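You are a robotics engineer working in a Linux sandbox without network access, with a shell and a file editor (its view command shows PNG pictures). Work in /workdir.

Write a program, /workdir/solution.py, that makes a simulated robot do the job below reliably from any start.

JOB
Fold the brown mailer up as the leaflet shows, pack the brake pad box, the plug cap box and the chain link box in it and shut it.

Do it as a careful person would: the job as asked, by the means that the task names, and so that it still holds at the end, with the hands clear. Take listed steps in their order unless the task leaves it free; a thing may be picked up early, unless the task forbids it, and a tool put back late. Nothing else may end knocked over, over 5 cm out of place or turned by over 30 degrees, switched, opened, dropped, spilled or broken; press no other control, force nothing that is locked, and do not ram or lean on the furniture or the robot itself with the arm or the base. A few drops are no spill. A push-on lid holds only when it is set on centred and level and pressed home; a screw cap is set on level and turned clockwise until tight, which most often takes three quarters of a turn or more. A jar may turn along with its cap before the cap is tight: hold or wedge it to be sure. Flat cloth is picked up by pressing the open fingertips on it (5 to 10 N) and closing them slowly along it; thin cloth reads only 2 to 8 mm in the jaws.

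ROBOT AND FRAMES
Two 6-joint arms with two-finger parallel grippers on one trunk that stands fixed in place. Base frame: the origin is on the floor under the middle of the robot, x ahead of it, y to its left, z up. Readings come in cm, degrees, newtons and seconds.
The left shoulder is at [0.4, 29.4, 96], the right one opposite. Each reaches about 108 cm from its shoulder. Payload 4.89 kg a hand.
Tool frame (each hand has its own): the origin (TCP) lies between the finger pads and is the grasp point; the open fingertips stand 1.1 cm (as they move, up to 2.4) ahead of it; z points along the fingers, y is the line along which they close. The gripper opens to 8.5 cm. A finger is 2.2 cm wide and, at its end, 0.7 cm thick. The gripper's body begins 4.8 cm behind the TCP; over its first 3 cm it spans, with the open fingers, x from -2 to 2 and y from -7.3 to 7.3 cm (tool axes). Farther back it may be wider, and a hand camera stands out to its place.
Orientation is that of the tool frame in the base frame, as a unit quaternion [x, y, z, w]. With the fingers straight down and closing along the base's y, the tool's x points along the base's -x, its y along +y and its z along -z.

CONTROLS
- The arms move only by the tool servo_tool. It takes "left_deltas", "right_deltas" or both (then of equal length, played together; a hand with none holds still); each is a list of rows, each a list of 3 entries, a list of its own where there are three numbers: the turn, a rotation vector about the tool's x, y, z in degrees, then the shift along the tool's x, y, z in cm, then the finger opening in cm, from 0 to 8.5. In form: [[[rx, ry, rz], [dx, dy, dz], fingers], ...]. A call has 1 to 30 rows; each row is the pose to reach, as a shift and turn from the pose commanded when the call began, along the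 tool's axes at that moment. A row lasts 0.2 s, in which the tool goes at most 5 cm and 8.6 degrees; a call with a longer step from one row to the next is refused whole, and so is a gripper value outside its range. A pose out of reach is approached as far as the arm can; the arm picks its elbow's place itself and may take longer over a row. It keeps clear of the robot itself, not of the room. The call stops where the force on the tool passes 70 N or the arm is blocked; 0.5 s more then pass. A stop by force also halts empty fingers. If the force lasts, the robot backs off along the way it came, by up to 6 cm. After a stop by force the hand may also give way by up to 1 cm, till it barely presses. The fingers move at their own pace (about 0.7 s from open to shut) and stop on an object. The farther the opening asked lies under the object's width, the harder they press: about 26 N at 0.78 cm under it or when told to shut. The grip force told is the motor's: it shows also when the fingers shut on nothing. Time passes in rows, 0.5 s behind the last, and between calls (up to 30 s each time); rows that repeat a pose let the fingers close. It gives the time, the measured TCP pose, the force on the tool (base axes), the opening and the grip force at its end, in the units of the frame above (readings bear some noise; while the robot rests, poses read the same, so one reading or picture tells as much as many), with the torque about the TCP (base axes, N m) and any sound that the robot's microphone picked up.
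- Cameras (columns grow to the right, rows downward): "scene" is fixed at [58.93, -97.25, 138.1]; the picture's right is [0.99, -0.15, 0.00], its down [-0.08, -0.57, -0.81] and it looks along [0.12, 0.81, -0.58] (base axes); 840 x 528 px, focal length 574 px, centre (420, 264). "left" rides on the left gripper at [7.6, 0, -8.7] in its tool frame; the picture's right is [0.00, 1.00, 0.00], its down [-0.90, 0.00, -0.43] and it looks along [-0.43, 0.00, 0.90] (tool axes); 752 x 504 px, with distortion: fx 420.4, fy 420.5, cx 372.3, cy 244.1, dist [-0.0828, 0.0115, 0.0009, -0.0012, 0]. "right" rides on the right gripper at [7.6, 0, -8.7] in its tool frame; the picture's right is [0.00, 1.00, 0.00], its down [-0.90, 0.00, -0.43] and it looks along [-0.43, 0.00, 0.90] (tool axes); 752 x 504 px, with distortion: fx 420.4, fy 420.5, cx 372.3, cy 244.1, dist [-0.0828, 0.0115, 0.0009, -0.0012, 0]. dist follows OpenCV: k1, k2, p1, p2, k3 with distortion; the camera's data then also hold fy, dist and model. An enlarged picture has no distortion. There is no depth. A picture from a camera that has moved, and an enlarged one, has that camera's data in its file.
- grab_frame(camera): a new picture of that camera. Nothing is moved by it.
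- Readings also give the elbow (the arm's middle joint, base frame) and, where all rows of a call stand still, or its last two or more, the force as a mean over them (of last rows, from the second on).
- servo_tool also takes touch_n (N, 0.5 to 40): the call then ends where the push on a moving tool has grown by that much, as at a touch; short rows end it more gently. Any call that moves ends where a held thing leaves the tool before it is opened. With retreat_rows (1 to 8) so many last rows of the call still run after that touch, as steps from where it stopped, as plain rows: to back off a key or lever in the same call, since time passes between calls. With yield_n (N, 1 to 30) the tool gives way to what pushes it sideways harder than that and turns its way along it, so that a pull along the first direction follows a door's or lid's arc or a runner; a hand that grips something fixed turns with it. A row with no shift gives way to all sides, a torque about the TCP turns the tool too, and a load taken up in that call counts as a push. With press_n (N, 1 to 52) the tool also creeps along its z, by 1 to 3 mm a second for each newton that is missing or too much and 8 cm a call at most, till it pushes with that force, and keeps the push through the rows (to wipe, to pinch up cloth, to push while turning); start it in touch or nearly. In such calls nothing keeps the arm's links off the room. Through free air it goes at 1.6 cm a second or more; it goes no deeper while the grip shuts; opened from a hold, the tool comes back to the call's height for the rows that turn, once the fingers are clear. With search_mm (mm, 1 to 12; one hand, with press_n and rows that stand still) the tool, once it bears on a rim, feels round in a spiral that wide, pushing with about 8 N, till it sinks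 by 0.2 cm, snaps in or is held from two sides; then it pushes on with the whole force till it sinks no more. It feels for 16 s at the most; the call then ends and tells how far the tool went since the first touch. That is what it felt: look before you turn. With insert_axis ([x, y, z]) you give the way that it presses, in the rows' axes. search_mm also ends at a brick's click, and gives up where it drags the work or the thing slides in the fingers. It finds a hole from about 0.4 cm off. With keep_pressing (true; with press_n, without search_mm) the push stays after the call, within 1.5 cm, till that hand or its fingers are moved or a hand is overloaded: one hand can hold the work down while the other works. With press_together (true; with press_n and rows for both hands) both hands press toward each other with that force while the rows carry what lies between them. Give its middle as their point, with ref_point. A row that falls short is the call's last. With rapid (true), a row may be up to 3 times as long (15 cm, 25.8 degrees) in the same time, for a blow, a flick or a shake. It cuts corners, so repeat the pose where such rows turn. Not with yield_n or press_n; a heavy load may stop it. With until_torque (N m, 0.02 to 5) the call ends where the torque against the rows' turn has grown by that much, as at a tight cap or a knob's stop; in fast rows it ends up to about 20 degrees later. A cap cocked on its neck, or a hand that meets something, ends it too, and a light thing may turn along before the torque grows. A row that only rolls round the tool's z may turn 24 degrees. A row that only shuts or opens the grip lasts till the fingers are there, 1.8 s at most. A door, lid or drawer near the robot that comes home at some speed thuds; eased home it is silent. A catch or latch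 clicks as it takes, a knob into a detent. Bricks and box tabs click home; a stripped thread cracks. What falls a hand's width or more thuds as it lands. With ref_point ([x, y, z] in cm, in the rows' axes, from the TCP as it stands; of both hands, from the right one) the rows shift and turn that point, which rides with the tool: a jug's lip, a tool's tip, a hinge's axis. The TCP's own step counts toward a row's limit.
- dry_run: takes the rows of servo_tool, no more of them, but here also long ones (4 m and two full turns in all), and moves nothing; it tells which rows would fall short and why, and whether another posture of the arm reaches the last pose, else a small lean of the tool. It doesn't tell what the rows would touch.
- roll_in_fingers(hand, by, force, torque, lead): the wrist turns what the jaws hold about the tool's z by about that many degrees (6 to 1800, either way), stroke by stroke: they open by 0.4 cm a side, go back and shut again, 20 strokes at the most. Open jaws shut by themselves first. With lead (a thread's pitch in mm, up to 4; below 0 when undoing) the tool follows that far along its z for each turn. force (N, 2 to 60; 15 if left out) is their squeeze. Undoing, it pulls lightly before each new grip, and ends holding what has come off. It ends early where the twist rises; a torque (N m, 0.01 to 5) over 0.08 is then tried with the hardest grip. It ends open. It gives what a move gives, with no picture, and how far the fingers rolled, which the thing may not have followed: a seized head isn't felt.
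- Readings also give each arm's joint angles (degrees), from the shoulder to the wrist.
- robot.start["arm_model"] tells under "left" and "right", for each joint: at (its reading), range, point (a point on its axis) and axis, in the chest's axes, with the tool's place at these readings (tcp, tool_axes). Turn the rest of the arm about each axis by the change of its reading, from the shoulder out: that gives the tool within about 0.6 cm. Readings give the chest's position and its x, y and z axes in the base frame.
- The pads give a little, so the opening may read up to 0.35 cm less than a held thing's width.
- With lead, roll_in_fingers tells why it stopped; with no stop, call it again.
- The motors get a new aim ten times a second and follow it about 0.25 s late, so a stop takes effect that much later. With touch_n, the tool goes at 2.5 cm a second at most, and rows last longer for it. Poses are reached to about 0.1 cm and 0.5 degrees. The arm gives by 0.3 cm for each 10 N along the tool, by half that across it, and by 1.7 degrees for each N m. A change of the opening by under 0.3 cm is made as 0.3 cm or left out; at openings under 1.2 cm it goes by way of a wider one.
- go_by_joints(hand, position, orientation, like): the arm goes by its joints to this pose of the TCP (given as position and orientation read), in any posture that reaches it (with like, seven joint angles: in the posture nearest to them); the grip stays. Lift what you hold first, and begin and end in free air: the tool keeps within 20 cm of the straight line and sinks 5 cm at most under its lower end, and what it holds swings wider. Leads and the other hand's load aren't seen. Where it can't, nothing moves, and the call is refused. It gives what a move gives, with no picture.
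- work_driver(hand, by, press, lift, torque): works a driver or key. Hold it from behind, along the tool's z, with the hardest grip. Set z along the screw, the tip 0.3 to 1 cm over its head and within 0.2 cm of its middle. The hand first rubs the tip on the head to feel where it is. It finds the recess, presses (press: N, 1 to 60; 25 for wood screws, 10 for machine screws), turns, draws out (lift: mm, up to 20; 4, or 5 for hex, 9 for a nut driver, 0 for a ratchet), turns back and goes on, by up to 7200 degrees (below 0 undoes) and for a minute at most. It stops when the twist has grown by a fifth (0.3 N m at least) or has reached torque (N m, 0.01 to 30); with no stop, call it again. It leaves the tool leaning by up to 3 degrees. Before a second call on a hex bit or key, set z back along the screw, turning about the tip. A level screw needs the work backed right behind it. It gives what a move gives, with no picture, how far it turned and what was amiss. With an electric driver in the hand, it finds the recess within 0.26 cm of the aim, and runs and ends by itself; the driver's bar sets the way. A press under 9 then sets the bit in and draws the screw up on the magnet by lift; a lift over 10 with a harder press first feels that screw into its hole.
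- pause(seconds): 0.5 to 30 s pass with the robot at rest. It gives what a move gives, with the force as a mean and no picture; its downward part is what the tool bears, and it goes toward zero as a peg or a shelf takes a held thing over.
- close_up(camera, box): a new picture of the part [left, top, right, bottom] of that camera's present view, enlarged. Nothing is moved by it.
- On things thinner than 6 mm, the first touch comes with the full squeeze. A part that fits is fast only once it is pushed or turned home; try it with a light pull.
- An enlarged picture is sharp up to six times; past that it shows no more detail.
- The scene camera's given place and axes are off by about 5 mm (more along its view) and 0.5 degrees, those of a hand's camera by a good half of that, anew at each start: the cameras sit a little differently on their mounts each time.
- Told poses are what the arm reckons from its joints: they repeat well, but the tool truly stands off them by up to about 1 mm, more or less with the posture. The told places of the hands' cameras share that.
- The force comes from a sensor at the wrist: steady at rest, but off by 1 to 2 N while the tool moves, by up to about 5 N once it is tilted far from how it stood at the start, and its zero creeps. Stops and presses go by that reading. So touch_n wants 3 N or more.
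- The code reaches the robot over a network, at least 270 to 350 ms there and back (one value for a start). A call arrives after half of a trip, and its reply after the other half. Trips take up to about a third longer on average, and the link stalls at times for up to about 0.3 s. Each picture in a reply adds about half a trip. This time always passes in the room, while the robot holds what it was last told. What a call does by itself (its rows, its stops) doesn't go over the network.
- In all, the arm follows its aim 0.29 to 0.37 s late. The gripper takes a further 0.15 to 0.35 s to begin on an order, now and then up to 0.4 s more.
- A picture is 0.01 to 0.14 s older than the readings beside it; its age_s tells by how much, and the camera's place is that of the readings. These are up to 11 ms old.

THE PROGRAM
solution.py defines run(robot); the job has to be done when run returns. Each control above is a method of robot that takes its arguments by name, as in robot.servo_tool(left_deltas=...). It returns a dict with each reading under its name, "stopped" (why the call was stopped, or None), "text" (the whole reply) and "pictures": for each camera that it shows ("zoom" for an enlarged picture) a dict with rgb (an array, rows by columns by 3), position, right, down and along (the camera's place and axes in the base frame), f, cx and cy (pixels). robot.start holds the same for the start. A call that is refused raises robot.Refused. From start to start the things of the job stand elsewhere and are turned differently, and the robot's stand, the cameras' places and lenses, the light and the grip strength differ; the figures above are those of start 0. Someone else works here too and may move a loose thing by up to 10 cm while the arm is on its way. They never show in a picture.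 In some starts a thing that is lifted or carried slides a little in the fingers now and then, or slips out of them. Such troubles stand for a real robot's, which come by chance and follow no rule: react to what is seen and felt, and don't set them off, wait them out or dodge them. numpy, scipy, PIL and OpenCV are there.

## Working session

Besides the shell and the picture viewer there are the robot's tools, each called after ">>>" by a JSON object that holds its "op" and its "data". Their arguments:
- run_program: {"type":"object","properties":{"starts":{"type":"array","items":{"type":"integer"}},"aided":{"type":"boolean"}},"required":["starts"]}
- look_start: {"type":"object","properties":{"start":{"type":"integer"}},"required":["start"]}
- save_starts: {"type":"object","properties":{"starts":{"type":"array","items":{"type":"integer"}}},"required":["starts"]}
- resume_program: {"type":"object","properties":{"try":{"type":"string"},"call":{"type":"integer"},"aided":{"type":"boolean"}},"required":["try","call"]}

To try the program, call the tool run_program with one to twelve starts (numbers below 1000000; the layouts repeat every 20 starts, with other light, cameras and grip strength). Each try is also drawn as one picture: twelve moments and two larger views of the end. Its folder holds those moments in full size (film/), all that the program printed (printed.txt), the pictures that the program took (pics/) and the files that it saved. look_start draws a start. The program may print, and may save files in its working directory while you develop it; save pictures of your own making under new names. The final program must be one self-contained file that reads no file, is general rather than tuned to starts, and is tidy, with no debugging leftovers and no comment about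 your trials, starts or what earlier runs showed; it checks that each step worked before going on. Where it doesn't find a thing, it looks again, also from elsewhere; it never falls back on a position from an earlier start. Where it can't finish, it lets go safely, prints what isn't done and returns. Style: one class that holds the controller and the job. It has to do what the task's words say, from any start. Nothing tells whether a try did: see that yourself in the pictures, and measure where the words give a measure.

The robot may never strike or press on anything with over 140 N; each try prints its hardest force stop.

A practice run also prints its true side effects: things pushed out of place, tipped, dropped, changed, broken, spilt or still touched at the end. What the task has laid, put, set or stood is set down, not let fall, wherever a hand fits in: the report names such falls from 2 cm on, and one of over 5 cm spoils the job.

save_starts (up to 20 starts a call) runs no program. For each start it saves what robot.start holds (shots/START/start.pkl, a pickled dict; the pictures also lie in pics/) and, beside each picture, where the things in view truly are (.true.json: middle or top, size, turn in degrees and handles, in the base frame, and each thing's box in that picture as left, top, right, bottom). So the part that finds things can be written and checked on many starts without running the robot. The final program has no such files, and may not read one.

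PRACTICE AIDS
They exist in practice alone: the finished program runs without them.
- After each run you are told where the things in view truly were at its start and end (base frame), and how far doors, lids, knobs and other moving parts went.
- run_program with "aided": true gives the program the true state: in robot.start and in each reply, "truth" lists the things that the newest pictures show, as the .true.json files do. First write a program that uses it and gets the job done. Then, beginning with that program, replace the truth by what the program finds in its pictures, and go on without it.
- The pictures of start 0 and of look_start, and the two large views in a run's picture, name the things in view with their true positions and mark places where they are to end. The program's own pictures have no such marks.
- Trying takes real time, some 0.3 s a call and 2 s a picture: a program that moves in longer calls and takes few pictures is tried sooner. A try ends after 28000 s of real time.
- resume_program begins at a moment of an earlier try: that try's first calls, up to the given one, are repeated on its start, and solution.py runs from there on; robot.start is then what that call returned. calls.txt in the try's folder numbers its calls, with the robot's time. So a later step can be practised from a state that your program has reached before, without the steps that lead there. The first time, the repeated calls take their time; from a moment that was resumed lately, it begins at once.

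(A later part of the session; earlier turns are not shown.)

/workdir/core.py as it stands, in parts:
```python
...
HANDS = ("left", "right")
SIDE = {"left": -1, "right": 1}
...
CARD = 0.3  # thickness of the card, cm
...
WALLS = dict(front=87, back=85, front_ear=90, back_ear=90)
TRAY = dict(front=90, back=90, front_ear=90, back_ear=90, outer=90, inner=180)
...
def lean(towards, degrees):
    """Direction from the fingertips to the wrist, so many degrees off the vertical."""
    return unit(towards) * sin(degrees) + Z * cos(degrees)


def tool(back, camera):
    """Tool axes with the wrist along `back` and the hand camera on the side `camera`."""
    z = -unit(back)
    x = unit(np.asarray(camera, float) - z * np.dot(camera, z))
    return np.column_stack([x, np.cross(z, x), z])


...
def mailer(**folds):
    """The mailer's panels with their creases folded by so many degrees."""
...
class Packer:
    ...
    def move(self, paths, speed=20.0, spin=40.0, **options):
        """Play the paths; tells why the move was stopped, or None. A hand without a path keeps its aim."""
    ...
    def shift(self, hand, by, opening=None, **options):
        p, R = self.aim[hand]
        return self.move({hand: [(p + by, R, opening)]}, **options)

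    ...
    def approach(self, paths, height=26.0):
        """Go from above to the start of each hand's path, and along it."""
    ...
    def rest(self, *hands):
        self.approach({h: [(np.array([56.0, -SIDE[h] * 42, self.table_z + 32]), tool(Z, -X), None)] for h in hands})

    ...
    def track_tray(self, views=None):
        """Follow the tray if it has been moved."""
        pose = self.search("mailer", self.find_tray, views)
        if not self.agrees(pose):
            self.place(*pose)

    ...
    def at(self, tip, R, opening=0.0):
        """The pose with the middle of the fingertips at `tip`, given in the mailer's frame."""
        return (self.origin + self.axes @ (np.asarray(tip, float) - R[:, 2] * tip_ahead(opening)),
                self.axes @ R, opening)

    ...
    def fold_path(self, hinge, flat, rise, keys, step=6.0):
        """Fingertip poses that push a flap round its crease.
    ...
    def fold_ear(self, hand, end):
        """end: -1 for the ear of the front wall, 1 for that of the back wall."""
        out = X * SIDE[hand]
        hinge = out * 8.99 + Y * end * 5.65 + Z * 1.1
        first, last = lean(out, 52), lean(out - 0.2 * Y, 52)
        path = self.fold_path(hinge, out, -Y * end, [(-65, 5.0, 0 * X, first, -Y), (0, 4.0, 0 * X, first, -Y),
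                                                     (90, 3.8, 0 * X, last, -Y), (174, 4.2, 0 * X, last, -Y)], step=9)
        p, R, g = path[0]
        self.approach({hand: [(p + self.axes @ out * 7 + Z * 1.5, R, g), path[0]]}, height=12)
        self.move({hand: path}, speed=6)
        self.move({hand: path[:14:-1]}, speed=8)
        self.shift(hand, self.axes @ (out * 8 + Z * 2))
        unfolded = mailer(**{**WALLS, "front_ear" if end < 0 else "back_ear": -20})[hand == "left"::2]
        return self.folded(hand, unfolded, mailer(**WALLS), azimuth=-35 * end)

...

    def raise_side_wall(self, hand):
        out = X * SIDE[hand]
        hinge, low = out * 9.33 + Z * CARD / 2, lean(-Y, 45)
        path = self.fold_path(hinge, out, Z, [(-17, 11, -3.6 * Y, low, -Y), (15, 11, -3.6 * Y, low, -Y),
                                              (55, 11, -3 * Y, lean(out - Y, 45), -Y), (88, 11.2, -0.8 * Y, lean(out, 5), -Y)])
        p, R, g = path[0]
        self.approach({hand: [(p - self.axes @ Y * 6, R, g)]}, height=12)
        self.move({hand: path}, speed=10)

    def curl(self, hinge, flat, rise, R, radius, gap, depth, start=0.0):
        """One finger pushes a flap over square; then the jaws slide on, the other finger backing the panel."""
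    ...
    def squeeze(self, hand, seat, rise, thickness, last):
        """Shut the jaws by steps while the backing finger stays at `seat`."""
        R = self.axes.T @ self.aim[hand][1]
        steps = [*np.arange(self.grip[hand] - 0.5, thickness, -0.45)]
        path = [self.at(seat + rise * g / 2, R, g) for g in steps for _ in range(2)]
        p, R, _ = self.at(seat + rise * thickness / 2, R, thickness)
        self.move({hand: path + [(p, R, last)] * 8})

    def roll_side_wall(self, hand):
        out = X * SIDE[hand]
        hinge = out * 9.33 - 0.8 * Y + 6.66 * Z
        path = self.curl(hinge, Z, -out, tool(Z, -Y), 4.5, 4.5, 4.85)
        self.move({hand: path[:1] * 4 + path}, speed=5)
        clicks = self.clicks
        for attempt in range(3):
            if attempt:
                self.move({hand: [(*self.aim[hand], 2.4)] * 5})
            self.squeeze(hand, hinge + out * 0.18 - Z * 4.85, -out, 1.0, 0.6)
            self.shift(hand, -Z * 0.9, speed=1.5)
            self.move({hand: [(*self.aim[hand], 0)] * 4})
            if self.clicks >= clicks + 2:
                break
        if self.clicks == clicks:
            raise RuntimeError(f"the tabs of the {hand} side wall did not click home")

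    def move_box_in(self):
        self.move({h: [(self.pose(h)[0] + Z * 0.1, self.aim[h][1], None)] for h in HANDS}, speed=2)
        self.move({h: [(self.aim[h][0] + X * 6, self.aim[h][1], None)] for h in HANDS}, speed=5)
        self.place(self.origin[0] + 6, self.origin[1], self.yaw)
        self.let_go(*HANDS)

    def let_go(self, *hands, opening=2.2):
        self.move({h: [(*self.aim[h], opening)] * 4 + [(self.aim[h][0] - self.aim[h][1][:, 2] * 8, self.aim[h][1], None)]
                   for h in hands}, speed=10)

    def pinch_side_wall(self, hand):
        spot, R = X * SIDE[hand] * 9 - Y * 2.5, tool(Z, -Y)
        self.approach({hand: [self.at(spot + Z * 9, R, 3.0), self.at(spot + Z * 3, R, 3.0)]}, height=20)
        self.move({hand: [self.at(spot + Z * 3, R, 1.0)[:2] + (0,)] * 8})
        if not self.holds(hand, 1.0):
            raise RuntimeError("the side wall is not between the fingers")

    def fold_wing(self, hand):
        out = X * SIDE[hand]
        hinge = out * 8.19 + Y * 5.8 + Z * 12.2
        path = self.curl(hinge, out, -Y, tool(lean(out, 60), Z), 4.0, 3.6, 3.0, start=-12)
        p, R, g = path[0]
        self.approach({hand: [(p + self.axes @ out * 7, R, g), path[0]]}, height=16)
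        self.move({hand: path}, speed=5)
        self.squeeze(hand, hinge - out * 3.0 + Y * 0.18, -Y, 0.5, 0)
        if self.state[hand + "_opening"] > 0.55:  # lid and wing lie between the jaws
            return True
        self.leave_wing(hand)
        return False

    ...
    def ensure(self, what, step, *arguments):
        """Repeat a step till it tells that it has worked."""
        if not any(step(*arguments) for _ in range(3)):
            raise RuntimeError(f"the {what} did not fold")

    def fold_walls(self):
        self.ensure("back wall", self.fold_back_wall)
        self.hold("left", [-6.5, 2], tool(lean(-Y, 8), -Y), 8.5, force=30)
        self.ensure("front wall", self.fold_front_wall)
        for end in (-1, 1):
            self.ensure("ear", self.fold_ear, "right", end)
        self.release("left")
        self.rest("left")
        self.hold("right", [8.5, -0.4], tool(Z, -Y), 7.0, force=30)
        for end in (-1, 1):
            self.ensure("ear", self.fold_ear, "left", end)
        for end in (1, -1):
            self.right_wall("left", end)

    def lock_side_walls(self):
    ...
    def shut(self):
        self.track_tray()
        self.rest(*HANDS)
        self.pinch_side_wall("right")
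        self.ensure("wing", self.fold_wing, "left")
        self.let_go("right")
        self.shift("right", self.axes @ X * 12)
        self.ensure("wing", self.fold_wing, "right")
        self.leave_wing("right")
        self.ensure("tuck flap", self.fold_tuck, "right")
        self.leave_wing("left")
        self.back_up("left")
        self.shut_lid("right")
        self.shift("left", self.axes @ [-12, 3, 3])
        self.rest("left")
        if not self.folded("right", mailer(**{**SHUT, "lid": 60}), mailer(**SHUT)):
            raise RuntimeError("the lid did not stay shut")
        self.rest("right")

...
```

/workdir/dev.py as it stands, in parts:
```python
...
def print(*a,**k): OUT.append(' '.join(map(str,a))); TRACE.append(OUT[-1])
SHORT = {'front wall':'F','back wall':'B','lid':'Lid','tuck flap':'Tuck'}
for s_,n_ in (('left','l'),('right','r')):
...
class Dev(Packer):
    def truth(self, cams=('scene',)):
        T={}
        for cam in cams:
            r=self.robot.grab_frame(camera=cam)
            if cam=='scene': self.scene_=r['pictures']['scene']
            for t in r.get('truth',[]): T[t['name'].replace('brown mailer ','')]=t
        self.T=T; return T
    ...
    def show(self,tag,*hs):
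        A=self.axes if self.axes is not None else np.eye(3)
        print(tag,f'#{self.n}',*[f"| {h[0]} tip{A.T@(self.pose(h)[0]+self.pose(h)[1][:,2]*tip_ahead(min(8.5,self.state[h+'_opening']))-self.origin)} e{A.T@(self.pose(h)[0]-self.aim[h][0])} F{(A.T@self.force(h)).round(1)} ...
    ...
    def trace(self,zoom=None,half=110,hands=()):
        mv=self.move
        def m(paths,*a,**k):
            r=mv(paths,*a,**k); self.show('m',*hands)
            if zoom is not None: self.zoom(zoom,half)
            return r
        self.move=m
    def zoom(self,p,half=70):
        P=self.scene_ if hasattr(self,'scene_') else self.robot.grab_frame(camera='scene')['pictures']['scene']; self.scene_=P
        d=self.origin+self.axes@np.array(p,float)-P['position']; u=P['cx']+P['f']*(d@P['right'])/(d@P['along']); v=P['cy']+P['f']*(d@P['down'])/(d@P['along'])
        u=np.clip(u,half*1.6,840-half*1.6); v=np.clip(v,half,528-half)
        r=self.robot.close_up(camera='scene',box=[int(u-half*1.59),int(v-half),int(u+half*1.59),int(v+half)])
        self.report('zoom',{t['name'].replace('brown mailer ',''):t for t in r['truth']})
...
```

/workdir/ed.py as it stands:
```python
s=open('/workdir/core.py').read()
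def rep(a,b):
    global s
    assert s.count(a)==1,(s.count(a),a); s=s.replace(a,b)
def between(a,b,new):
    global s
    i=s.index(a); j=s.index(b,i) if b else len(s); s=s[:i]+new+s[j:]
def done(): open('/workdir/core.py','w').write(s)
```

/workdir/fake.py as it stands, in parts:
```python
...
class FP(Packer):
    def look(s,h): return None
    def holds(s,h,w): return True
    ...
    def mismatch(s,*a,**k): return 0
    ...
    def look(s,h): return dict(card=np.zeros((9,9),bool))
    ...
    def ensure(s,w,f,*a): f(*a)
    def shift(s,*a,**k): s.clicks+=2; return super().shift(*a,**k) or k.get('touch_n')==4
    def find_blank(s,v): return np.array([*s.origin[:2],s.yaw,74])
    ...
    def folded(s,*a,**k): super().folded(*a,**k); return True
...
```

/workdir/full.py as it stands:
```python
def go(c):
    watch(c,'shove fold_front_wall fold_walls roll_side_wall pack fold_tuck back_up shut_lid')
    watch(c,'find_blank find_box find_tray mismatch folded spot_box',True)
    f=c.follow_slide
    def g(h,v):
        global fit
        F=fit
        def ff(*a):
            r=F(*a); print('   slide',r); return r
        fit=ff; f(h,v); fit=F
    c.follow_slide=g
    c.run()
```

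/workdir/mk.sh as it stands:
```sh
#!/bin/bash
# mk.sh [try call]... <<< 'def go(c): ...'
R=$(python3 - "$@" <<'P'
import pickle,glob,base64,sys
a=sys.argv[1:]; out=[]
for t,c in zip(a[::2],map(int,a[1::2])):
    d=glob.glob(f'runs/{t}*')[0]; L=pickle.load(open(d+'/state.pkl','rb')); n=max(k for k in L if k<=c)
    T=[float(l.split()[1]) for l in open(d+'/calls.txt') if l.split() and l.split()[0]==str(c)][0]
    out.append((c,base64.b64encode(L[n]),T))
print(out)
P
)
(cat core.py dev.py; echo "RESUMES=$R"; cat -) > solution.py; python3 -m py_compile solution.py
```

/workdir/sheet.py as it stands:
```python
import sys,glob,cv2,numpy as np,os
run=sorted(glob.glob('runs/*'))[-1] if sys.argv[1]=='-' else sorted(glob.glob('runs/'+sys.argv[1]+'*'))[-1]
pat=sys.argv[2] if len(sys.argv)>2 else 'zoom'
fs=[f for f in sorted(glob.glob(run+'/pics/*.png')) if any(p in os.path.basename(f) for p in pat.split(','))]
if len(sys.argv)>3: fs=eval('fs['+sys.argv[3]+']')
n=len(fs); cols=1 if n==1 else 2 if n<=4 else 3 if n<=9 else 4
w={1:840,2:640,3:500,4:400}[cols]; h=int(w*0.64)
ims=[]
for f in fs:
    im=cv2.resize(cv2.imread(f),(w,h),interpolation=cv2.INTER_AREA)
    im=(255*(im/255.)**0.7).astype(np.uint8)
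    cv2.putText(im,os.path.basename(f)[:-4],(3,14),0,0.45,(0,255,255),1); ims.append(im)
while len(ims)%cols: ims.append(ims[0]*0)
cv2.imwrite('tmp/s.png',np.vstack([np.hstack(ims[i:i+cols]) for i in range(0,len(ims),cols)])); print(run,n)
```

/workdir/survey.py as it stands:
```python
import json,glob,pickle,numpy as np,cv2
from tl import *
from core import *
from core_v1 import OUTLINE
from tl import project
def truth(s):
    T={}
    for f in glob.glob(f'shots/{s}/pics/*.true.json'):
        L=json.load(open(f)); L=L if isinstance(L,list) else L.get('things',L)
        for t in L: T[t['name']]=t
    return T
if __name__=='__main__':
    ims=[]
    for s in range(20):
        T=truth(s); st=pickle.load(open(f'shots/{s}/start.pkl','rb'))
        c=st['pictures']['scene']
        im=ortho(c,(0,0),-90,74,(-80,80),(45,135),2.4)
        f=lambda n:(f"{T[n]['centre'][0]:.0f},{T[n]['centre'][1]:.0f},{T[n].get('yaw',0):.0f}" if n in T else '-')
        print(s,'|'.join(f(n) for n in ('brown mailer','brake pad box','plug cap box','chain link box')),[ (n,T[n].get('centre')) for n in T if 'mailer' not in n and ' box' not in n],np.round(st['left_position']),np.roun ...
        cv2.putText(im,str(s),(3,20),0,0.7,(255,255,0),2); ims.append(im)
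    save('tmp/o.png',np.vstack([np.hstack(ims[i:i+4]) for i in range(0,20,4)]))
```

```bash
cd /workdir && for d in runs/039* runs/035_start118 runs/032*; do echo $d; grep -E "roll_side_wall|squeeze" $d/trace.txt | grep -v "\[roll" | head -14 | sed -E 's/roll_side_wall/R/; s/squeeze/S/; s/ e g/ /; s/ +/ /g' | tr '\n' ';' | cut -c1-520; echo; grep "fold_walls\]\|fold_walls \]" $d/log.txt | cut -c1-130; done 2>/dev/null | head -40
./mk.sh 039_start122 128 <<'E'
def go(c):
    C=('scene',)
    c.raise_side_wall('left')
    hand='left'; out=-X
    hinge = out * 9.33 - 0.8 * Y + 6.66 * Z
    path = c.curl(hinge, Z, -out, tool(Z, -Y), 4.5, 4.5, 4.85)
    c.move({hand: path[:1] * 4 + path}, speed=5)
    c.squeeze(hand, hinge + out * 0.18 - Z * 4.85, -out, 1.0, 0.6); c.show('sq')
    def rep():
        T=c.truth(); print({SHORT[n]:t['now'] for n,t in T.items() if 'now' in t and SHORT[n] in ('B','F','lO','lT','lI','lFE','lBE')},T['brown mailer']['tilt'])
    for d in (0.9,0.3,0.3,0.3):
        c.shift(hand, -Z * d, speed=1.5); c.show('down'); rep()
        if c.clicks: break
    c.zoom([-8,0,5],30)
E
```

```text
runs/039_start100
114 R |l F[-0.2 -0.2 3. ] 4.52;115 S |l F[-3.3 -1.5 5.7] 0.96;116 R |l F[-3.4 -0.6 12.5] 0.96; >> 116 R heard: click, click;117 R |l F[-3.3 -1. 11. ] 0.96;124 R |r F[0.1 0.4 3.6] 4.55;125 S |r F[-0.7 -0.8 5.6] 1.35;126 R |r F[ 1.7 -5. 23.5] 1.35;127 R |r F[ 1.4 -4.7 22.3] 1.35;128 R |r F[0.2 0.2 0.6] 2.44;129 S |r F[0.9 0.5 3.3] 0.92;130 R |r F[ 1.2 -1.5 13.5] 0.92; >> 130 R heard: click, click;131 R |r F[ 1.6 -0. 11.4] 0.92;

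  [fold_walls ] #111 B=84 F=88 lFE=88 rBE=88 rFE=89 pose [ 59.7   0.1 -90. ] tilt 0 off [-0.1  -0.15] 0.0
runs/039_start101
113 R |l F[-4.3 0.4 5.2] 4.62;114 S |l F[-0. -0.3 5.5] 1.56;115 R |l F[-8.1 -5.3 21.6] 0.92;116 R |l F[-7.9 -4.9 21. ] 0.92;117 R |l F[-0.1 -0.2 0.5] 2.45;118 S |l F[-3.6 -0.8 -0.1] 0.92;119 R |l F[-5.8 -6.3 20.2] 0.92;120 R |l F[-5.5 -5.6 19.7] 0.92; >> 120 R heard: click, click;127 R |r F[-0.3 -0.5 2.6] 4.56;128 S |r F[ 1.4 -3.6 5. ] 0.92;129 R |r F[ 3.6 -8.3 23.6] 0.95; >> 129 R heard: click, click;130 R |r F[ 3.3 -7.6 24. ] 0.95;

  [fold_walls ] #110 B=85 F=88 lFE=89 rBE=87 rFE=94 pose [ 59.9    0.2  -89.08] tilt 0 off [-0.2 -0.1] 0.9
runs/039_start103
112 R |l F[ 2.1 -5.1 10.2] 4.48; >> 112 R stopped in row 26 (left hand): the force on the tool passed its limit at 85 N (the readings are from after the stop); the commanded pose is now the me;

  [fold_walls ] #109 B=85 F=88 lFE=88 rBE=89 rFE=88 pose [ 60.1   0.2 -92. ] tilt 0 off [-0.2 -0.1] -2.0
runs/039_start122
132 R |l F[-3. -0.5 4.7] 4.6;133 S |l F[-3. -0.7 4.7] 0.94;134 R |l F[-5. -5.9 24.8] 0.94;135 R |l F[-5. -5.4 25. ] 0.94;136 R |l F[ 0.6 -0.1 0.2] 2.42;137 S |l F[-3.1 0.2 1.6] 0.97;138 R |l F[-5.2 -5. 22. ] 0.94;139 R |l F[-5. -4.6 21.8] 0.94;140 R |l F[ 0.2 1. -0.4] 2.46;141 S |l F[-2.9 0.1 -0.1] 0.94;142 R |l F[-5.3 -5. 19.4] 0.94;143 R |l F[-5. -4.7 19.9] 0.94;

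  [fold_walls ] #129 B=86 F=88 rBE=89 rFE=90 pose [ 64.9   0.2 -90. ] tilt 0 off [-0.2 -0.1] 0.0
runs/039_start124
116 R |l F[-1.4 -0.4 3.7] 4.55;117 S |l F[-3.5 -1.1 5.1] 0.97;118 R |l F[-5.8 -7.6 23.1] 0.97;119 R |l F[-5.1 -6.3 22.4] 0.97; >> 119 R heard: click, click;126 R |r F[-0.7 -0.3 1.6] 4.51;127 S |r F[-0.9 -0.9 -0.2] 2.68; >> 127 S stopped in row 7 (right hand): the held thing left the tool; the commanded pose is now the measured one;128 S |l F[ 0.5 0.7 16.8] 0.97 |r F[ 1.2 -1.1 4. ] e g0.92;129 R |r F[ 3.1 -4.9 18.4] 0.97; >> 129 R heard: click, click;130 R |r F[ 2.6 -3.6 17.5] 0.97;219 S |l F[ 0.1 -2.7 -0.8] 0.79;22

  [fold_walls ] #113 B=84 F=88 lFE=89 rBE=89 rFE=92 pose [ 60.     0.2  -89.69] tilt 0 off [-0.2  -0.18] 0.3
runs/039_start125
133 R |l F[-2.2 -1.5 4.8] 4.61;134 S |l F[-6.6 -0.6 5.8] 0.96;135 R |l F[-7.8 -5. 21.1] 0.96; >> 135 R heard: click, click;136 R |l F[-6.1 -1.6 20. ] 0.96;143 R |r F[ 1.3 -0.4 3.6] 4.51;144 S |r F[ 3.1 -0. 4.6] 0.91;145 R |r F[ 5. -3.3 18.3] 0.91; >> 145 R heard: click, click;146 R |r F[ 4.6 -2.4 17.3] 0.96;211 S |l F[-3.5 -1.4 -0.2] 0.77;216 S |r F[2.5 0.1 0.7] 0.77;

  [fold_walls ] #130 B=86 F=87 lFE=91 rBE=87 rFE=90 pose [ 60.1    0.2  -87.84] tilt 0 off [-0.2  0.3] 2.2
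runs/039_start127
125 R |l F[-9.8 -1. 4.7] 3.84;126 S |l F[-3.3 -0.1 3.4] 0.92;127 R |l F[-4.4 -3.1 17.7] 0.92; >> 127 R heard: click, click;128 R |l F[-5.1 -2.5 16.7] 0.92;135 R |r F[ 0.6 -0. 2.4] 4.56;136 S |r F[-0. -0.3 4. ] 0.92;137 R |r F[ 2.4 -2.2 14.1] 0.97; >> 137 R heard: click, click;138 R |r F[ 1.1 -1.3 11.1] 0.97;203 S |l F[-2.8 -0.6 0.3] 0.76;208 S |r F[1.3 0.1 0.9] 0.76;

  [fold_walls ] #122 B=84 F=88 lFE=88 rBE=87 rFE=91 pose [ 65.     0.2  -88.46] tilt 0 off [-0.2  -0.05] 1.5
runs/039_start130
136 R |l F[-5.2 -0.1 5.4] 4.39;137 S |l F[-2.4 0.8 4.7] 0.94;138 R |l F[-4.5 -6.7 25.9] 0.94;139 R |l F[-4.4 -6.1 25.2] 0.94;140 R |l F[ 0.5 0.1 -0.6] 2.45;141 S |l F[-2.4 -1. 1.1] 0.97;142 R |l F[-5.9 -4.2 21.3] 0.97;143 R |l F[-6. -4.2 21.6] 0.97;144 R |l F[ 0.9 0.1 -0.9] 2.45;145 S |l F[-4. 1.1 0.7] 0.94;146 R |l F[-6.3 -3.9 22.1] 0.94;147 R |l F[-5.8 -2.8 19.9] 0.94;

  [fold_walls ] #133 B=84 F=88 lFE=89 rBE=90 rFE=91 pose [ 59.9   0.3 -90. ] tilt 0 off [-0.3  -0.15] 0.0
runs/035_start118
146 R |l F[0.8 0.1 1.4] 4.51;147 S |l F[ 1.7 -0.5 2.6] 0.91;148 R |l F[-0.2 -5. 20.3] 0.91; >> 148 R heard: click, click;149 R |l F[-0.2 -5.1 20.2] 0.96;156 R |r F[-0.2 -1. 2.1] 4.51;157 S |r F[ 1.7 -1. 4.1] 0.96;158 R |r F[ 3.4 -4.9 19.8] 0.96; >> 158 R heard: click, click;159 R |r F[ 1.7 -3.4 18.8] 0.96;224 S |l F[-3.7 -2.2 0.5] 0.77;229 S |r F[0.9 2.1 0.5] 2.24; >> 229 S stopped in row 6 (right hand): the held thing left the tool; the commanded pose is now the measured one;230 S |l F[-1.8 -4.7 3. ] 0.77 |r F[0.1

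  [fold_walls ] #143 B=85 F=88 rBE=88 rFE=89 pose [ 65.2    0.1  -89.38] tilt 0 off [-0.1  -0.05] 0.6
runs/032_start9
110 R |l F[-0.2 0.4 2.6] 4.52;111 S |l F[-2.6 -0.7 3.7] 0.92;112 R |l F[-3.5 -1.3 12.6] 0.92; >> 112 R heard: click, click;113 R |l F[-2.7 -0.6 11.7] 0.92;121 R |r F[ 0.6 -0.7 2.2] 4.56;122 S |r F[ 4.1 -1.1 4.4] 0.92;123 R |r F[ 2.4 -2.4 14.1] 0.96; >> 123 R heard: click, click;124 R |r F[ 2. -1.6 13.3] 0.92;191 S |l F[ 0.1 -0.6 1.9] 0.81;196 S |r F[ 0.7 -0.1 -1.1] 0.75;

  [fold_walls ] #106 B=86 F=88 lFE=90 rBE=88 rFE=90 pose [ 65.2    0.1  -89.38] tilt 0 off [-0.1  -0.05] 0.6
```

>>> {"op": "resume_program", "data": {"try": "039_start122", "call": 128, "aided": true}}

```text
start 122: the program ran to its end; ended at 396 s after 11 calls; force stops 0; side effects: parts mailer is still touched; parts mailer right side is still touched; parts mailer left side is still touched; parts mailer left inner is still touched; picture: runs/042_start122/film.png
truly, at the start (base frame, cm): brown mailer middle [72.8, -5.0, 74.1], turned -79.0 degrees; brake pad box middle [84.8, 25.2, 74.8], turned -146.0 degrees; brown mailer inside top [73.2, -4.9, 74.3], turned -79.0 degrees; plug cap box middle [67.4, -26.5, 74.8], turned 16.0 degrees; chain link box middle [78.5, -34.9, 74.8], turned 121.0 degrees; brown mailer right front ear middle [66.3, -17.9, 74.1], turned to -0.0 degrees (shut 90.0, open 0.0); brown mailer right inner wall middle [76.4, -24.4, 74.1], turned to 0.0 degrees (shut 90.0, open 0.0); brown mailer left inner wall middle [69.2, 14.4, 74.1], turned to 0.0 degrees (shut 90.0, open 0.0); brown mailer right wall top middle [75.8, -20.9, 74.1], turned to 0.0 degrees (shut 90.0, open 0.0); brown mailer right outer wall middle [75.1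, -17.4, 74.1], turned to -0.0 degrees (shut 90.0, open 0.0); brown mailer left wall top middle [69.9, 10.9, 74.1], turned to 0.0 degrees (shut 90.0, open 0.0); brown mailer front wall middle [64.1, -6.6, 74.1], turned to 0.0 degrees (shut 90.0, open 0.0); brown mailer left front ear middle [62.1, 4.7, 74.1], turned to -0.0 degrees (shut 90.0, open 0.0); brown mailer left outer wall middle [70.5, 7.4, 74.1], turned to -0.0 degrees (shut 90.0, open 0.0); brown mailer right back ear middle [83.5, -14.7, 74.1], turned to 0.0 degrees (shut 90.0, open 0.0); brown mailer left back ear middle [79.3, 7.9, 74.1], turned to 0.0 degrees (shut 90.0, open 0.0)
truly, at the end (base frame, cm): brown mailer middle [65.0, 0.1, 74.1], turned -91.0 degrees; brake pad box middle [85.3, 31.0, 74.8], turned 180.0 degrees; brown mailer inside top [65.4, 0.1, 74.3], turned -91.0 degrees; plug cap box middle [70.0, -42.0, 74.8], turned 0.0 degrees; chain link box middle [78.5, -34.9, 74.8], turned 121.0 degrees; brown mailer left inner wall middle [65.1, 8.8, 77.5], turned to 99.3 degrees (shut 90.0, open 0.0); brown mailer left outer wall middle [65.1, 9.5, 77.4], turned to 90.3 degrees (shut 90.0, open 0.0); brown mailer left wall top middle [65.1, 9.1, 80.7], turned to 81.0 degrees (shut 90.0, open 0.0); brown mailer left front ear middle [61.9, 9.2, 77.3], turned to 89.8 degrees (shut 90.0, open 0.0); brown mailer right front ear middle [61.7, -8.8, 77.3], turned to 89.7 degrees (shut 90.0, open 0.0); brown mailer right back ear middle [68.3, -8.9, 77.4], turned to 89.1 degrees (shut 90.0, open 0.0); brown mailer right outer wall middle [64.9, -12.5, 74.1], turned to -0.0 degrees (shut 90.0, open 0.0); brown mailer left back ear middle [68.4, 9.1, 77.4], turned to 89.9 degrees (shut 90.0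, open 0.0); brown mailer right wall top middle [64.9, -16.0, 74.1], turned to 0.3 degrees (shut 90.0, open 0.0); brown mailer front wall middle [59.3, 0.2, 77.4], turned to 88.3 degrees (shut 90.0, open 0.0); brown mailer left lid wing middle [71.4, 10.7, 86.1], turned to 1.2 degrees (shut 90.0, open 0.0)
truly, parts that move: brown mailer right front ear turns from 90 (shut) to 0 (open) degrees: -0 at the start, -0 to 89.7 on the way, 89.7 at the end; brown mailer right inner wall turns from 90 (shut) to 0 (open) degrees: 0 at the start, 0 to 0 on the way, -0 at the end; brown mailer left inner wall turns from 90 (shut) to 0 (open) degrees: 0 at the start, 0 to 109 on the way, 99.3 at the end; brown mailer right wall top turns from 90 (shut) to 0 (open) degrees: 0 at the start, 0 to 0.3 on the way, 0.3 at the end; brown mailer right outer wall turns from 90 (shut) to 0 (open) degrees: -0 at the start, -0 to -0 on the way, -0 at the end; brown mailer left wall top turns from 90 (shut) to 0 (open) degrees: 0 at the start, 0 to 96.5 on the way, 81 at the end; brown mailer front wall turns from 90 (shut) to 0 (open) degrees: 0 at the start, 0 to 88.5 on the way, 88.3 at the end; brown mailer left front ear turns from 90 (shut) to 0 (open) degrees: -0 at the start, -0 to 90.3 on the way, 89.8 at the end
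```

```bash
cd /workdir; for d in $(ls -d runs/* | tail -1); do echo $d; cat $d/log.txt | cut -c1-190; done; python3 sheet.py - zoom
```

```text
runs/042_start122
sq #132 | l tip[-9.16 -0.74  2.05] e[-0.14  0.06  0.24] F[-3.3 -0.6  3.9] g0.97 | r tip[ 8.64 -0.5   0.3 ] e[-0.01  0.15  1.29] F[ 0.   0.7 22.6] g7.18
down #133 | l tip[-9.15 -0.74  2.05] e[-0.13  0.06  1.14] F[-5.3 -5.7 23.8] g0.97 | r tip[ 8.65 -0.5   0.31] e[0.   0.15 1.3 ] F[-0.1  1.8 21.5] g7.18
{'lO': 90.3, 'lT': 71.3, 'lFE': 89.8, 'F': 88.3, 'B': 85.4} 0
down #135 | l tip[-9.14 -0.73  2.03] e[-0.12  0.07  1.42] F[-6.2 -7.1 30.3] g0.97 | r tip[ 8.65 -0.5   0.31] e[0.   0.15 1.3 ] F[-0.1  2.1 21.3] g7.18
{'lO': 90.3, 'lT': 72.9, 'lFE': 89.8, 'F': 88.3, 'B': 85.4} 0
   >> 137 go heard: click, click
down #137 | l tip[-9.15 -0.71  1.95] e[-0.12  0.09  1.64] F[-6.9 -8.8 36.1] g0.97 | r tip[ 8.65 -0.5   0.31] e[0.   0.15 1.3 ] F[ 0.   2.5 20.9] g7.18
{'lO': 90.3, 'lT': 80.4, 'lFE': 89.8, 'F': 88.3, 'B': 86.0} 0
  [zoom] #139 F=88 lBE=90 lFE=90 lI=100 lO=90 lT=81 rBE=89 rFE=90 pose [ 65.     0.1  -90.61] tilt 0 off [-0.1 -0. ] -0.6
runs/042_start122 1
```

```bash
cd /workdir && for d in runs/039*; do echo -n "${d:5} "; grep -E "^  \[(shove|fold_front_wall|fold_walls|roll_side_wall|pack chain|fold_tuck|back_up)" $d/log.txt | sed -E 's/ *\[([a-z_]+)[^]]*\] #[0-9]+ (B=[0-9]+)?.* off /\1 \2/; s/ +/ /g; s/chain.*//; s/fold_//; s/_side_wall//' | tail -n +2 | tr '\n' ';'; echo; done; grep -h -E "pack |slide|find_tray" runs/039_start124/log.txt | cut -c1-220 | sed -E 's/ [lr]?[A-Z][A-Za-z]*=[0-9-]+//g'; grep -n -B3 -A14 "142 carry st" runs/039_start124/trace.txt | cut -c1-110
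```

```text
039_start100 shove [0. 0.15] 0.0;front_wall B=83[-0.1 -0.15] 0.6;walls B=84[-0.1 -0.15] 0.0;roll B=87[-0.1 -0.05] -0.6;roll [0. 0.15] 0.0;pack [0. 0.15] -0.3 ;tuck B=90[0.1 0.25] 0.0;back_up B=90[0.1 0.05] 1.0;
039_start101 shove [0. 0.2] 0.3;front_wall B=84[-0.2 -0.1] 1.2;walls B=85[-0.2 -0.1] 0.9;roll [-0.1 0.1] 0.0;roll [0.1 0.3] 0.3;pack [0. 0.3] 0.3 ;tuck B=90[0.1 0.2] 0.0;back_up B=90[0.1 0.1] 1.0;
039_start103 shove [0. 0.1] 0.0;front_wall B=84[-0.3 -0.3] 1.2;walls B=85[-0.2 -0.1] -2.0;
039_start122 shove [0. 0.1] 0.0;front_wall B=84[-0.2 -0.1] 0.6;walls B=86[-0.2 -0.1] 0.0;
039_start124 shove [-0. 0.12] 0.3;front_wall B=83[-0.2 -0.18] 0.3;walls B=84[-0.2 -0.18] 0.3;roll [-0.1 0.02] -0.6;roll [-0. 0.32] 0.6;pack [-0. 0.22] 0.3 ;tuck B=90[-0. 0.32] 1.0;back_up B=90[-0. 0.22] 1.0;
039_start125 shove [0.1 0.1] 0.3;front_wall B=83[-0.3 -0. ] 3.1;walls B=86[-0.2 0.3] 2.2;roll [-0.1 0.5] 0.9;roll [0. 0.4] 0.0;pack [-0.1 0.4] -0.3 ;tuck B=89[0. 0.3] 1.0;back_up B=90[0. 0.2] 1.0;
039_start127 shove [0. 0.15] 0.3;front_wall B=83[-0.2 -0.05] 1.8;walls B=84[-0.2 -0.05] 1.5;roll [-0.1 0.15] 0.3;roll [0. 0.25] 0.3;pack [-0.1 0.25] 0.0 ;tuck B=90[0.1 0.35] 1.0;back_up B=90[0.2 0.15] 1.0;
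039_start130 shove [-0.1 0.15] -0.3;front_wall B=82[-0.3 -0.15] 0.6;walls B=84[-0.3 -0.15] 0.0;
   slide (array([0. , 0.3, 3. ]), 0.8385056186854508)
   find_tray  159 [ 66.55   0.25 -89.5 ]
  [pack brake] #168 pose [ 66.4    0.   -89.69] tilt 0 off [-0.    0.22] 0.3 brake[-2.1   0.22  1.08]0
   slide (array([0.  , 0.48, 3.  ]), 0.866107270640895)
   find_tray  176 [ 66.3   -0.19 -90.  ]
  [pack plug ] #185 pose [ 66.4    0.   -89.69] tilt 0 off [-0.    0.22] 0.3 plug [3.1  0.32 1.08]0
   slide (array([0.05, 0.08, 6.  ]), 0.8549358655550211)
   find_tray  201 [ 66.36  -0.13 -89.5 ]
  [pack chain] #210 pose [ 66.4    0.   -89.69] tilt 0 off [-0.    0.22] 0.3 chain[-2.1   0.42  2.78]0
   find_tray  213 [ 66.43   0.06 -89.5 ]
160-140 pick |l F[-0.9  0.   1.8] e g5.19
161-141 pick |l F[-0.1 -0.4 -1.4] e g5.19
162-142 carry |l F[-0.  -0.6  0.3] e g4.11
163:   >> 142 carry stopped in row 23 (left hand): the held thing left the tool; the commanded pose is now the
164-143 carry |l F[ 0.2 -0.4  0.4] e g4.11 |r F[-0.  -0.3 -0.2] e g2.16
165-144 pack |l F[ 0.1 -0.3  0. ] e g8.51
166-   spot_box brake 145 [66. 18.]
167-146 pack |l F[-0.5 -0.5  0.4] e g8.51
168-147 rest |l F[ 0.4 -0.6 -0.1] e g8.51
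169-148 overview |l F[-0.6 -0.6 -0.5] e g8.51 |r F[ 0.   0.  -0.8] e g8.51
170-   spot_box brake 150 [66. 19.]
171-   find_box brake 150 [ 65.1  20.  177.5]
172-151 rest |l F[ 0.5 -0.6  0.5] e g8.51 |r F[ 0.4 -1.4 -0.1] e g8.51
173-152 pick |l F[-0.  -0.8  0.7] e g7.83
174-   spot_box brake 153 [66. 20.]
175-   find_box brake 153 [65.25 20.15  0.  ]
176-154 pick |l F[ 0.7 -0.6  0.9] e g7.81
177-155 pick |l F[-0.3 -0.7  0.9] e g7.81
```

```bash
cd /workdir && python3 - <<'E'
from ed import *
between('''        unfolded = mailer(**{**WALLS''','''    def raise_side_wall''','''        self.right_wall(hand, end)
        unfolded = mailer(**{**WALLS, "front_ear" if end < 0 else "back_ear": -20})[hand == "left"::2]
        return self.folded(hand, unfolded, mailer(**WALLS), azimuth=-35 * end)

    def right_wall(self, hand, end):
        """Nudge the front or back wall upright, coming from well outside it; its crease holds it there."""
        out = X * SIDE[hand]
        hinge, back = out * 7 + Y * end * 5.65 + Z * CARD / 2, lean(out + 0.15 * end * Y, 55)
        path = self.fold_path(hinge, Y * end, Z, [(25, 9.0, 2 * out, back, -Y), (50, 4.0, 0 * X, back, -Y),
                                                  (92, 3.8, 0 * X, back, -Y)])
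        p, R, g = path[0]
        outside = [(p + self.axes @ out * 9, R, g)]
        self.move({hand: outside + path[:1]})
        self.move({hand: path + path[::-1] + outside}, speed=8)

''')
rep('''        for end in (1, -1):
            self.right_wall("left", end)
''','')
rep('''tool(lean(-Y, 8), -Y), 8.5, force=30)''','''tool(lean(-Y, 8), -Y), 8.5, force=42)''')
rep('''tool(Z, -Y), 7.0, force=30)''','''tool(Z, -Y), 7.0, force=34)''')
between('''        clicks = self.clicks
''','''    def move_box_in''','''        clicks = self.clicks
        for _ in range(3):
            self.squeeze(hand, hinge + out * 0.18 - Z * 4.85, -out, 1.0, 0.6)
            seated, R = self.aim[hand]
            for depth in (0.9, 1.35, 1.8, 2.2):
                self.move({hand: [(seated - Z * depth, R, None)] + [(seated - Z * depth, R, 0)] * 4}, speed=1.5)
                if self.clicks >= clicks + 2:
                    self.move({hand: [(seated - Z * 0.9, R, None)]}, speed=3)
                    return
            self.move({hand: [(seated, R, None)] + [(seated, R, 2.4)] * 5}, speed=3)
        self.move({hand: path[-1:] * 4 + path[::-1]}, speed=5)
        raise RuntimeError(f"the tabs of the {hand} side wall did not click home")

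''')
done()
E
python3 fake.py "[5,2]" full all; grep -h "heard" runs/03[2-9]*/log.txt | sed -E 's/.*>> [0-9]+ //' | sort | uniq -c
python3 - <<'E'
import glob,re,numpy as np
for f in sorted(glob.glob('/workdir/runs/03[2-9]*/trace.txt')):
    last={}
    for l in open(f):
        m=re.match(r'\s+find_(box|blank) (\w*) +(\d+) \[(.*)\]',l)
        if m:
            p=np.array(m[4].split(),float); k=m[2]
            if k in last and m[1]=='box' and np.linalg.norm((p-last[k])[:2])>1.5: print(f[14:26],k,m[3],last[k][:2],p[:2],end='; ')
            last[k]=p
    print()
E
```

```text
ERR the tabs of the left side wall did not click home
5 [('brak', [66.0, 35.0]), ('plug', [64.0, -46.0])] 133 454 [overview e0.0 el81 r25 s88 d31] [feel_table e0.0 el37 r33 s88 d31] [pick e0.0 el96 r70 s84 d44] [carry e0.0 el101 r61 s85 d60] [set_down e0.0 el108 r18 s88 d66] [clear_way e0.0 el98 r18 s88 d61] [shove e0.0 el37 r79 s88 d30] [fold_back_wall e0.0 el96 r16 s88 d44] [hold e0.0 el83 r86 s74 d29] [tip_blank e0.0 el97 r65 s83 d31] [raise_back_wall e0.0 el58 r92 s35 d23] [release e0.0 el97 r86 s78 d29] [crease_back_wall e0.0 el69 r110 s35 d23] [folded e0.0 el61 r125 s36 d22] [fold_front_wall e0.0 el101 r95 s62 d14] [fold_ear e0.0 el61 r125 s38 d18] [right_wall e0.0 el82 r24 s35 d22] [fold_walls e0.0 el90 r22 s87 d32] [raise_side_wall e0.0 el102 r51 s60 d21] [roll_side_wall e0.0 el99 r21 s88 d16] [squeeze e0.0 el101 r21 s90 d16]
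ERR the tabs of the left side wall did not click home
2 [('brak', [85.0, 31.0]), ('plug', [70.0, -42.0])] 132 445 [overview e0.0 el70 r16 s88 d30] [feel_table e0.0 el59 r29 s88 d37] [pick e0.0 el66 r38 s86 d44] [carry e0.0 el69 r30 s87 d55] [set_down e0.0 el69 r13 s89 d63] [clear_way e0.0 el59 r16 s89 d61] [shove e0.0 el59 r80 s88 d30] [fold_back_wall e0.0 el96 r16 s88 d44] [hold e0.0 el74 r87 s74 d29] [tip_blank e0.0 el88 r67 s84 d31] [raise_back_wall e0.0 el41 r92 s35 d23] [release e0.0 el88 r87 s78 d29] [crease_back_wall e0.0 el54 r109 s35 d23] [folded e0.0 el46 r126 s36 d22] [fold_front_wall e0.0 el93 r95 s65 d14] [fold_ear e0.0 el46 r126 s38 d18] [right_wall e0.0 el70 r23 s35 d22] [fold_walls e0.0 el81 r20 s87 d32] [raise_side_wall e0.0 el94 r51 s60 d21] [roll_side_wall e0.0 el90 r19 s88 d16] [squeeze e0.0 el92 r19 s90 d16]
      1 hold heard: thud
      2 hold heard: thud, thud
     14 roll_side_wall heard: click, click
032_start9/t brake 34 [83.15 23.55] [85.1 30.6]; 032_start9/t plug 34 [ 99.   -37.15] [ 92.   -37.45]; 032_start9/t brake 144 [85.  30.9] [72.1  1.8]; 032_start9/t plug 161 [ 92.05 -37.3 ] [71.95 -3.45]; 032_start9/t chain 179 [ 69.45 -45.25] [71.55  1.55]; 
033_start11/ plug 34 [ 64.2 -14.5] [ 65.15 -32.7 ]; 033_start11/ chain 34 [ 89.5 -25.5] [ 90.6 -28.6]; 
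033_start18/ plug 34 [ 70.9 -28.6] [ 70.   -35.35]; 033_start18/ chain 34 [ 69.2 -19.4] [ 82.2 -35.2]; 
033_start19/ plug 23 [ 82.6  -37.85] [ 82.8  -40.85]; 
033_start4/t chain 23 [ 65.5 -19.6] [ 66.05 -33.1 ]; 

035_start102 brake 34 [84.5 24.8] [83.85 30.9 ]; 035_start102 plug 34 [ 67.1 -26.4] [ 68.95 -40.7 ]; 
035_start104 chain 23 [ 65.65 -19.3 ] [ 65.1 -32.8]; 
035_start105 brake 34 [67.9 19.5] [65.95 34.8 ]; 035_start105 plug 34 [ 62.   -38.65] [ 64.1  -46.45]; 
035_start107 plug 34 [ 72.55 -27.95] [ 70.  -34.2]; 035_start107 chain 34 [100.85 -21.95] [ 92.  -32.8]; 
035_start110 brake 27 [86.  28.4] [80.8 28.5]; 035_start110 brake 41 [80.85 28.4 ] [86.9 32. ]; 035_start110 chain 41 [ 86.55 -28.55] [ 90.   -34.95]; 035_start110 plug 55 [ 77.4 -32.8] [ 78.95 -35.1 ]; 
035_start118 plug 17 [ 70.75 -28.5 ] [ 72.3 -33.8]; 035_start118 plug 42 [ 72.3  -33.65] [ 70.2  -35.65]; 035_start118 chain 42 [ 68.95 -19.4 ] [ 82.35 -35.4 ]; 



038_start101 plug 23 [ 90.45 -15.55] [ 91.35 -30.05]; 
038_start103 brake 23 [87.7 17.5] [88.35 30.85]; 
038_start106 plug 34 [ 71.5 -24.6] [ 71.   -33.95]; 038_start106 chain 34 [ 87.6  -31.25] [ 86.95 -35.  ]; 
038_start108 plug 23 [ 81.85 -29.75] [ 80.3 -36.2]; 
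038_start122 brake 34 [84.6 24.9] [85.5 31. ]; 038_start122 plug 34 [ 67.4 -26.4] [ 70.25 -42.  ]; 
038_start124 chain 23 [ 65.15 -19.6 ] [ 64.9  -33.25]; 
038_start125 brake 34 [68.05 19.75] [66.05 34.85]; 038_start125 plug 34 [ 61.9  -38.55] [ 63.9  -46.45]; 
038_start127 plug 34 [ 72.4  -27.65] [ 69.35 -33.95]; 038_start127 chain 34 [100.8  -21.75] [ 92.8 -33.4]; 
038_start130 brake 45 [85.7  28.55] [86.9 32. ]; 038_start130 plug 45 [ 77.55 -32.75] [ 78.2 -36. ]; 038_start130 chain 45 [ 86.75 -28.55] [ 90.9  -34.95]; 
039_start100 brake 24 [76.55 21.5 ] [80.   30.45]; 
039_start101 plug 24 [ 90.45 -15.55] [ 91.5  -30.05]; 
039_start103 brake 24 [87.7 17.5] [88.5  30.75]; 
039_start122 brake 29 [84.65 24.9 ] [91.3 25. ]; 039_start122 brake 43 [91.05 25.  ] [85.6 31. ]; 039_start122 plug 43 [ 67.4 -26.4] [ 70.1 -41.9]; 
039_start124 chain 24 [ 65.2 -19.6] [ 64.9  -33.25]; 039_start124 brake 150 [78.55 40.65] [65.1 20. ]; 039_start124 chain 193 [ 64.85 -33.25] [ 69.45 -36.6 ]; 
039_start125 brake 29 [68.05 19.75] [66.1  10.25]; 039_start125 brake 43 [66.05 10.3 ] [66.05 34.9 ]; 039_start125 plug 43 [ 61.95 -38.55] [ 63.8  -46.45]; 
039_start127 plug 35 [ 72.45 -27.65] [ 69.3  -33.95]; 039_start127 chain 35 [100.8  -21.85] [ 91.6 -32.3]; 
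039_start130 brake 46 [85.75 28.55] [86.8 32. ]; 039_start130 plug 46 [ 77.6 -32.8] [ 78.05 -36.  ]; 039_start130 chain 46 [ 86.75 -28.55] [ 91.1  -34.95]; 
```

```bash
cd /workdir && python3 - <<'E'
from ed import *
between('''    def pinch_side_wall''','''    def fold_wing''','''    def pinch_side_wall(self, hand):
        """Take hold of the tray where it stands now; tells whether its wall is between the fingers."""
        spot, R = X * SIDE[hand] * 9 - Y * 2.5, tool(Z, -Y)
        self.track_tray()
        self.rest(*HANDS)
        self.approach({hand: [self.at(spot + Z * 9, R, 3.0)]}, height=20)
        if self.mismatch([self.look(hand)], mailer(**TRAY)) > 0.15:
            return False
        if not self.move({hand: [self.at(spot + Z * 3, R, 3.0)]}, speed=2.5, touch_n=8):
            self.move({hand: [self.at(spot + Z * 3, R, 1.0)[:2] + (0,)] * 8})
            if self.holds(hand, 1.0):
                return True
        self.let_go(hand, opening=3.0)
        return False

''')
rep('''        self.track_tray()
        self.rest(*HANDS)
        self.pinch_side_wall("right")
''','''        self.ensure("hold the tray", self.pinch_side_wall, "right")
''')
rep('f"the {what} did not fold"','f"could not {what}"')
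import ed
for a,b in (("back wall","fold the back wall"),("front wall","fold the front wall"),("ear","fold an ear"),("wing","fold a wing"),("tuck flap","fold the tuck flap")):
    ed.s=ed.s.replace(f'self.ensure("{a}"',f'self.ensure("{b}"')
done()
s=open('/workdir/fake.py').read()
s=s.replace("def shift(s,*a,**k): s.clicks+=2; return","def squeeze(s,*a): super().squeeze(*a); s.clicks+=2\n    def shift(s,*a,**k): return")
open('/workdir/fake.py','w').write(s)
E
python3 fake.py "[5,2]" full;  ./mk.sh < full.py
```

```text
5 [('brak', [66.0, 35.0]), ('plug', [64.0, -46.0])] 198 647 
2 [('brak', [85.0, 31.0]), ('plug', [70.0, -42.0])] 197 639 
```

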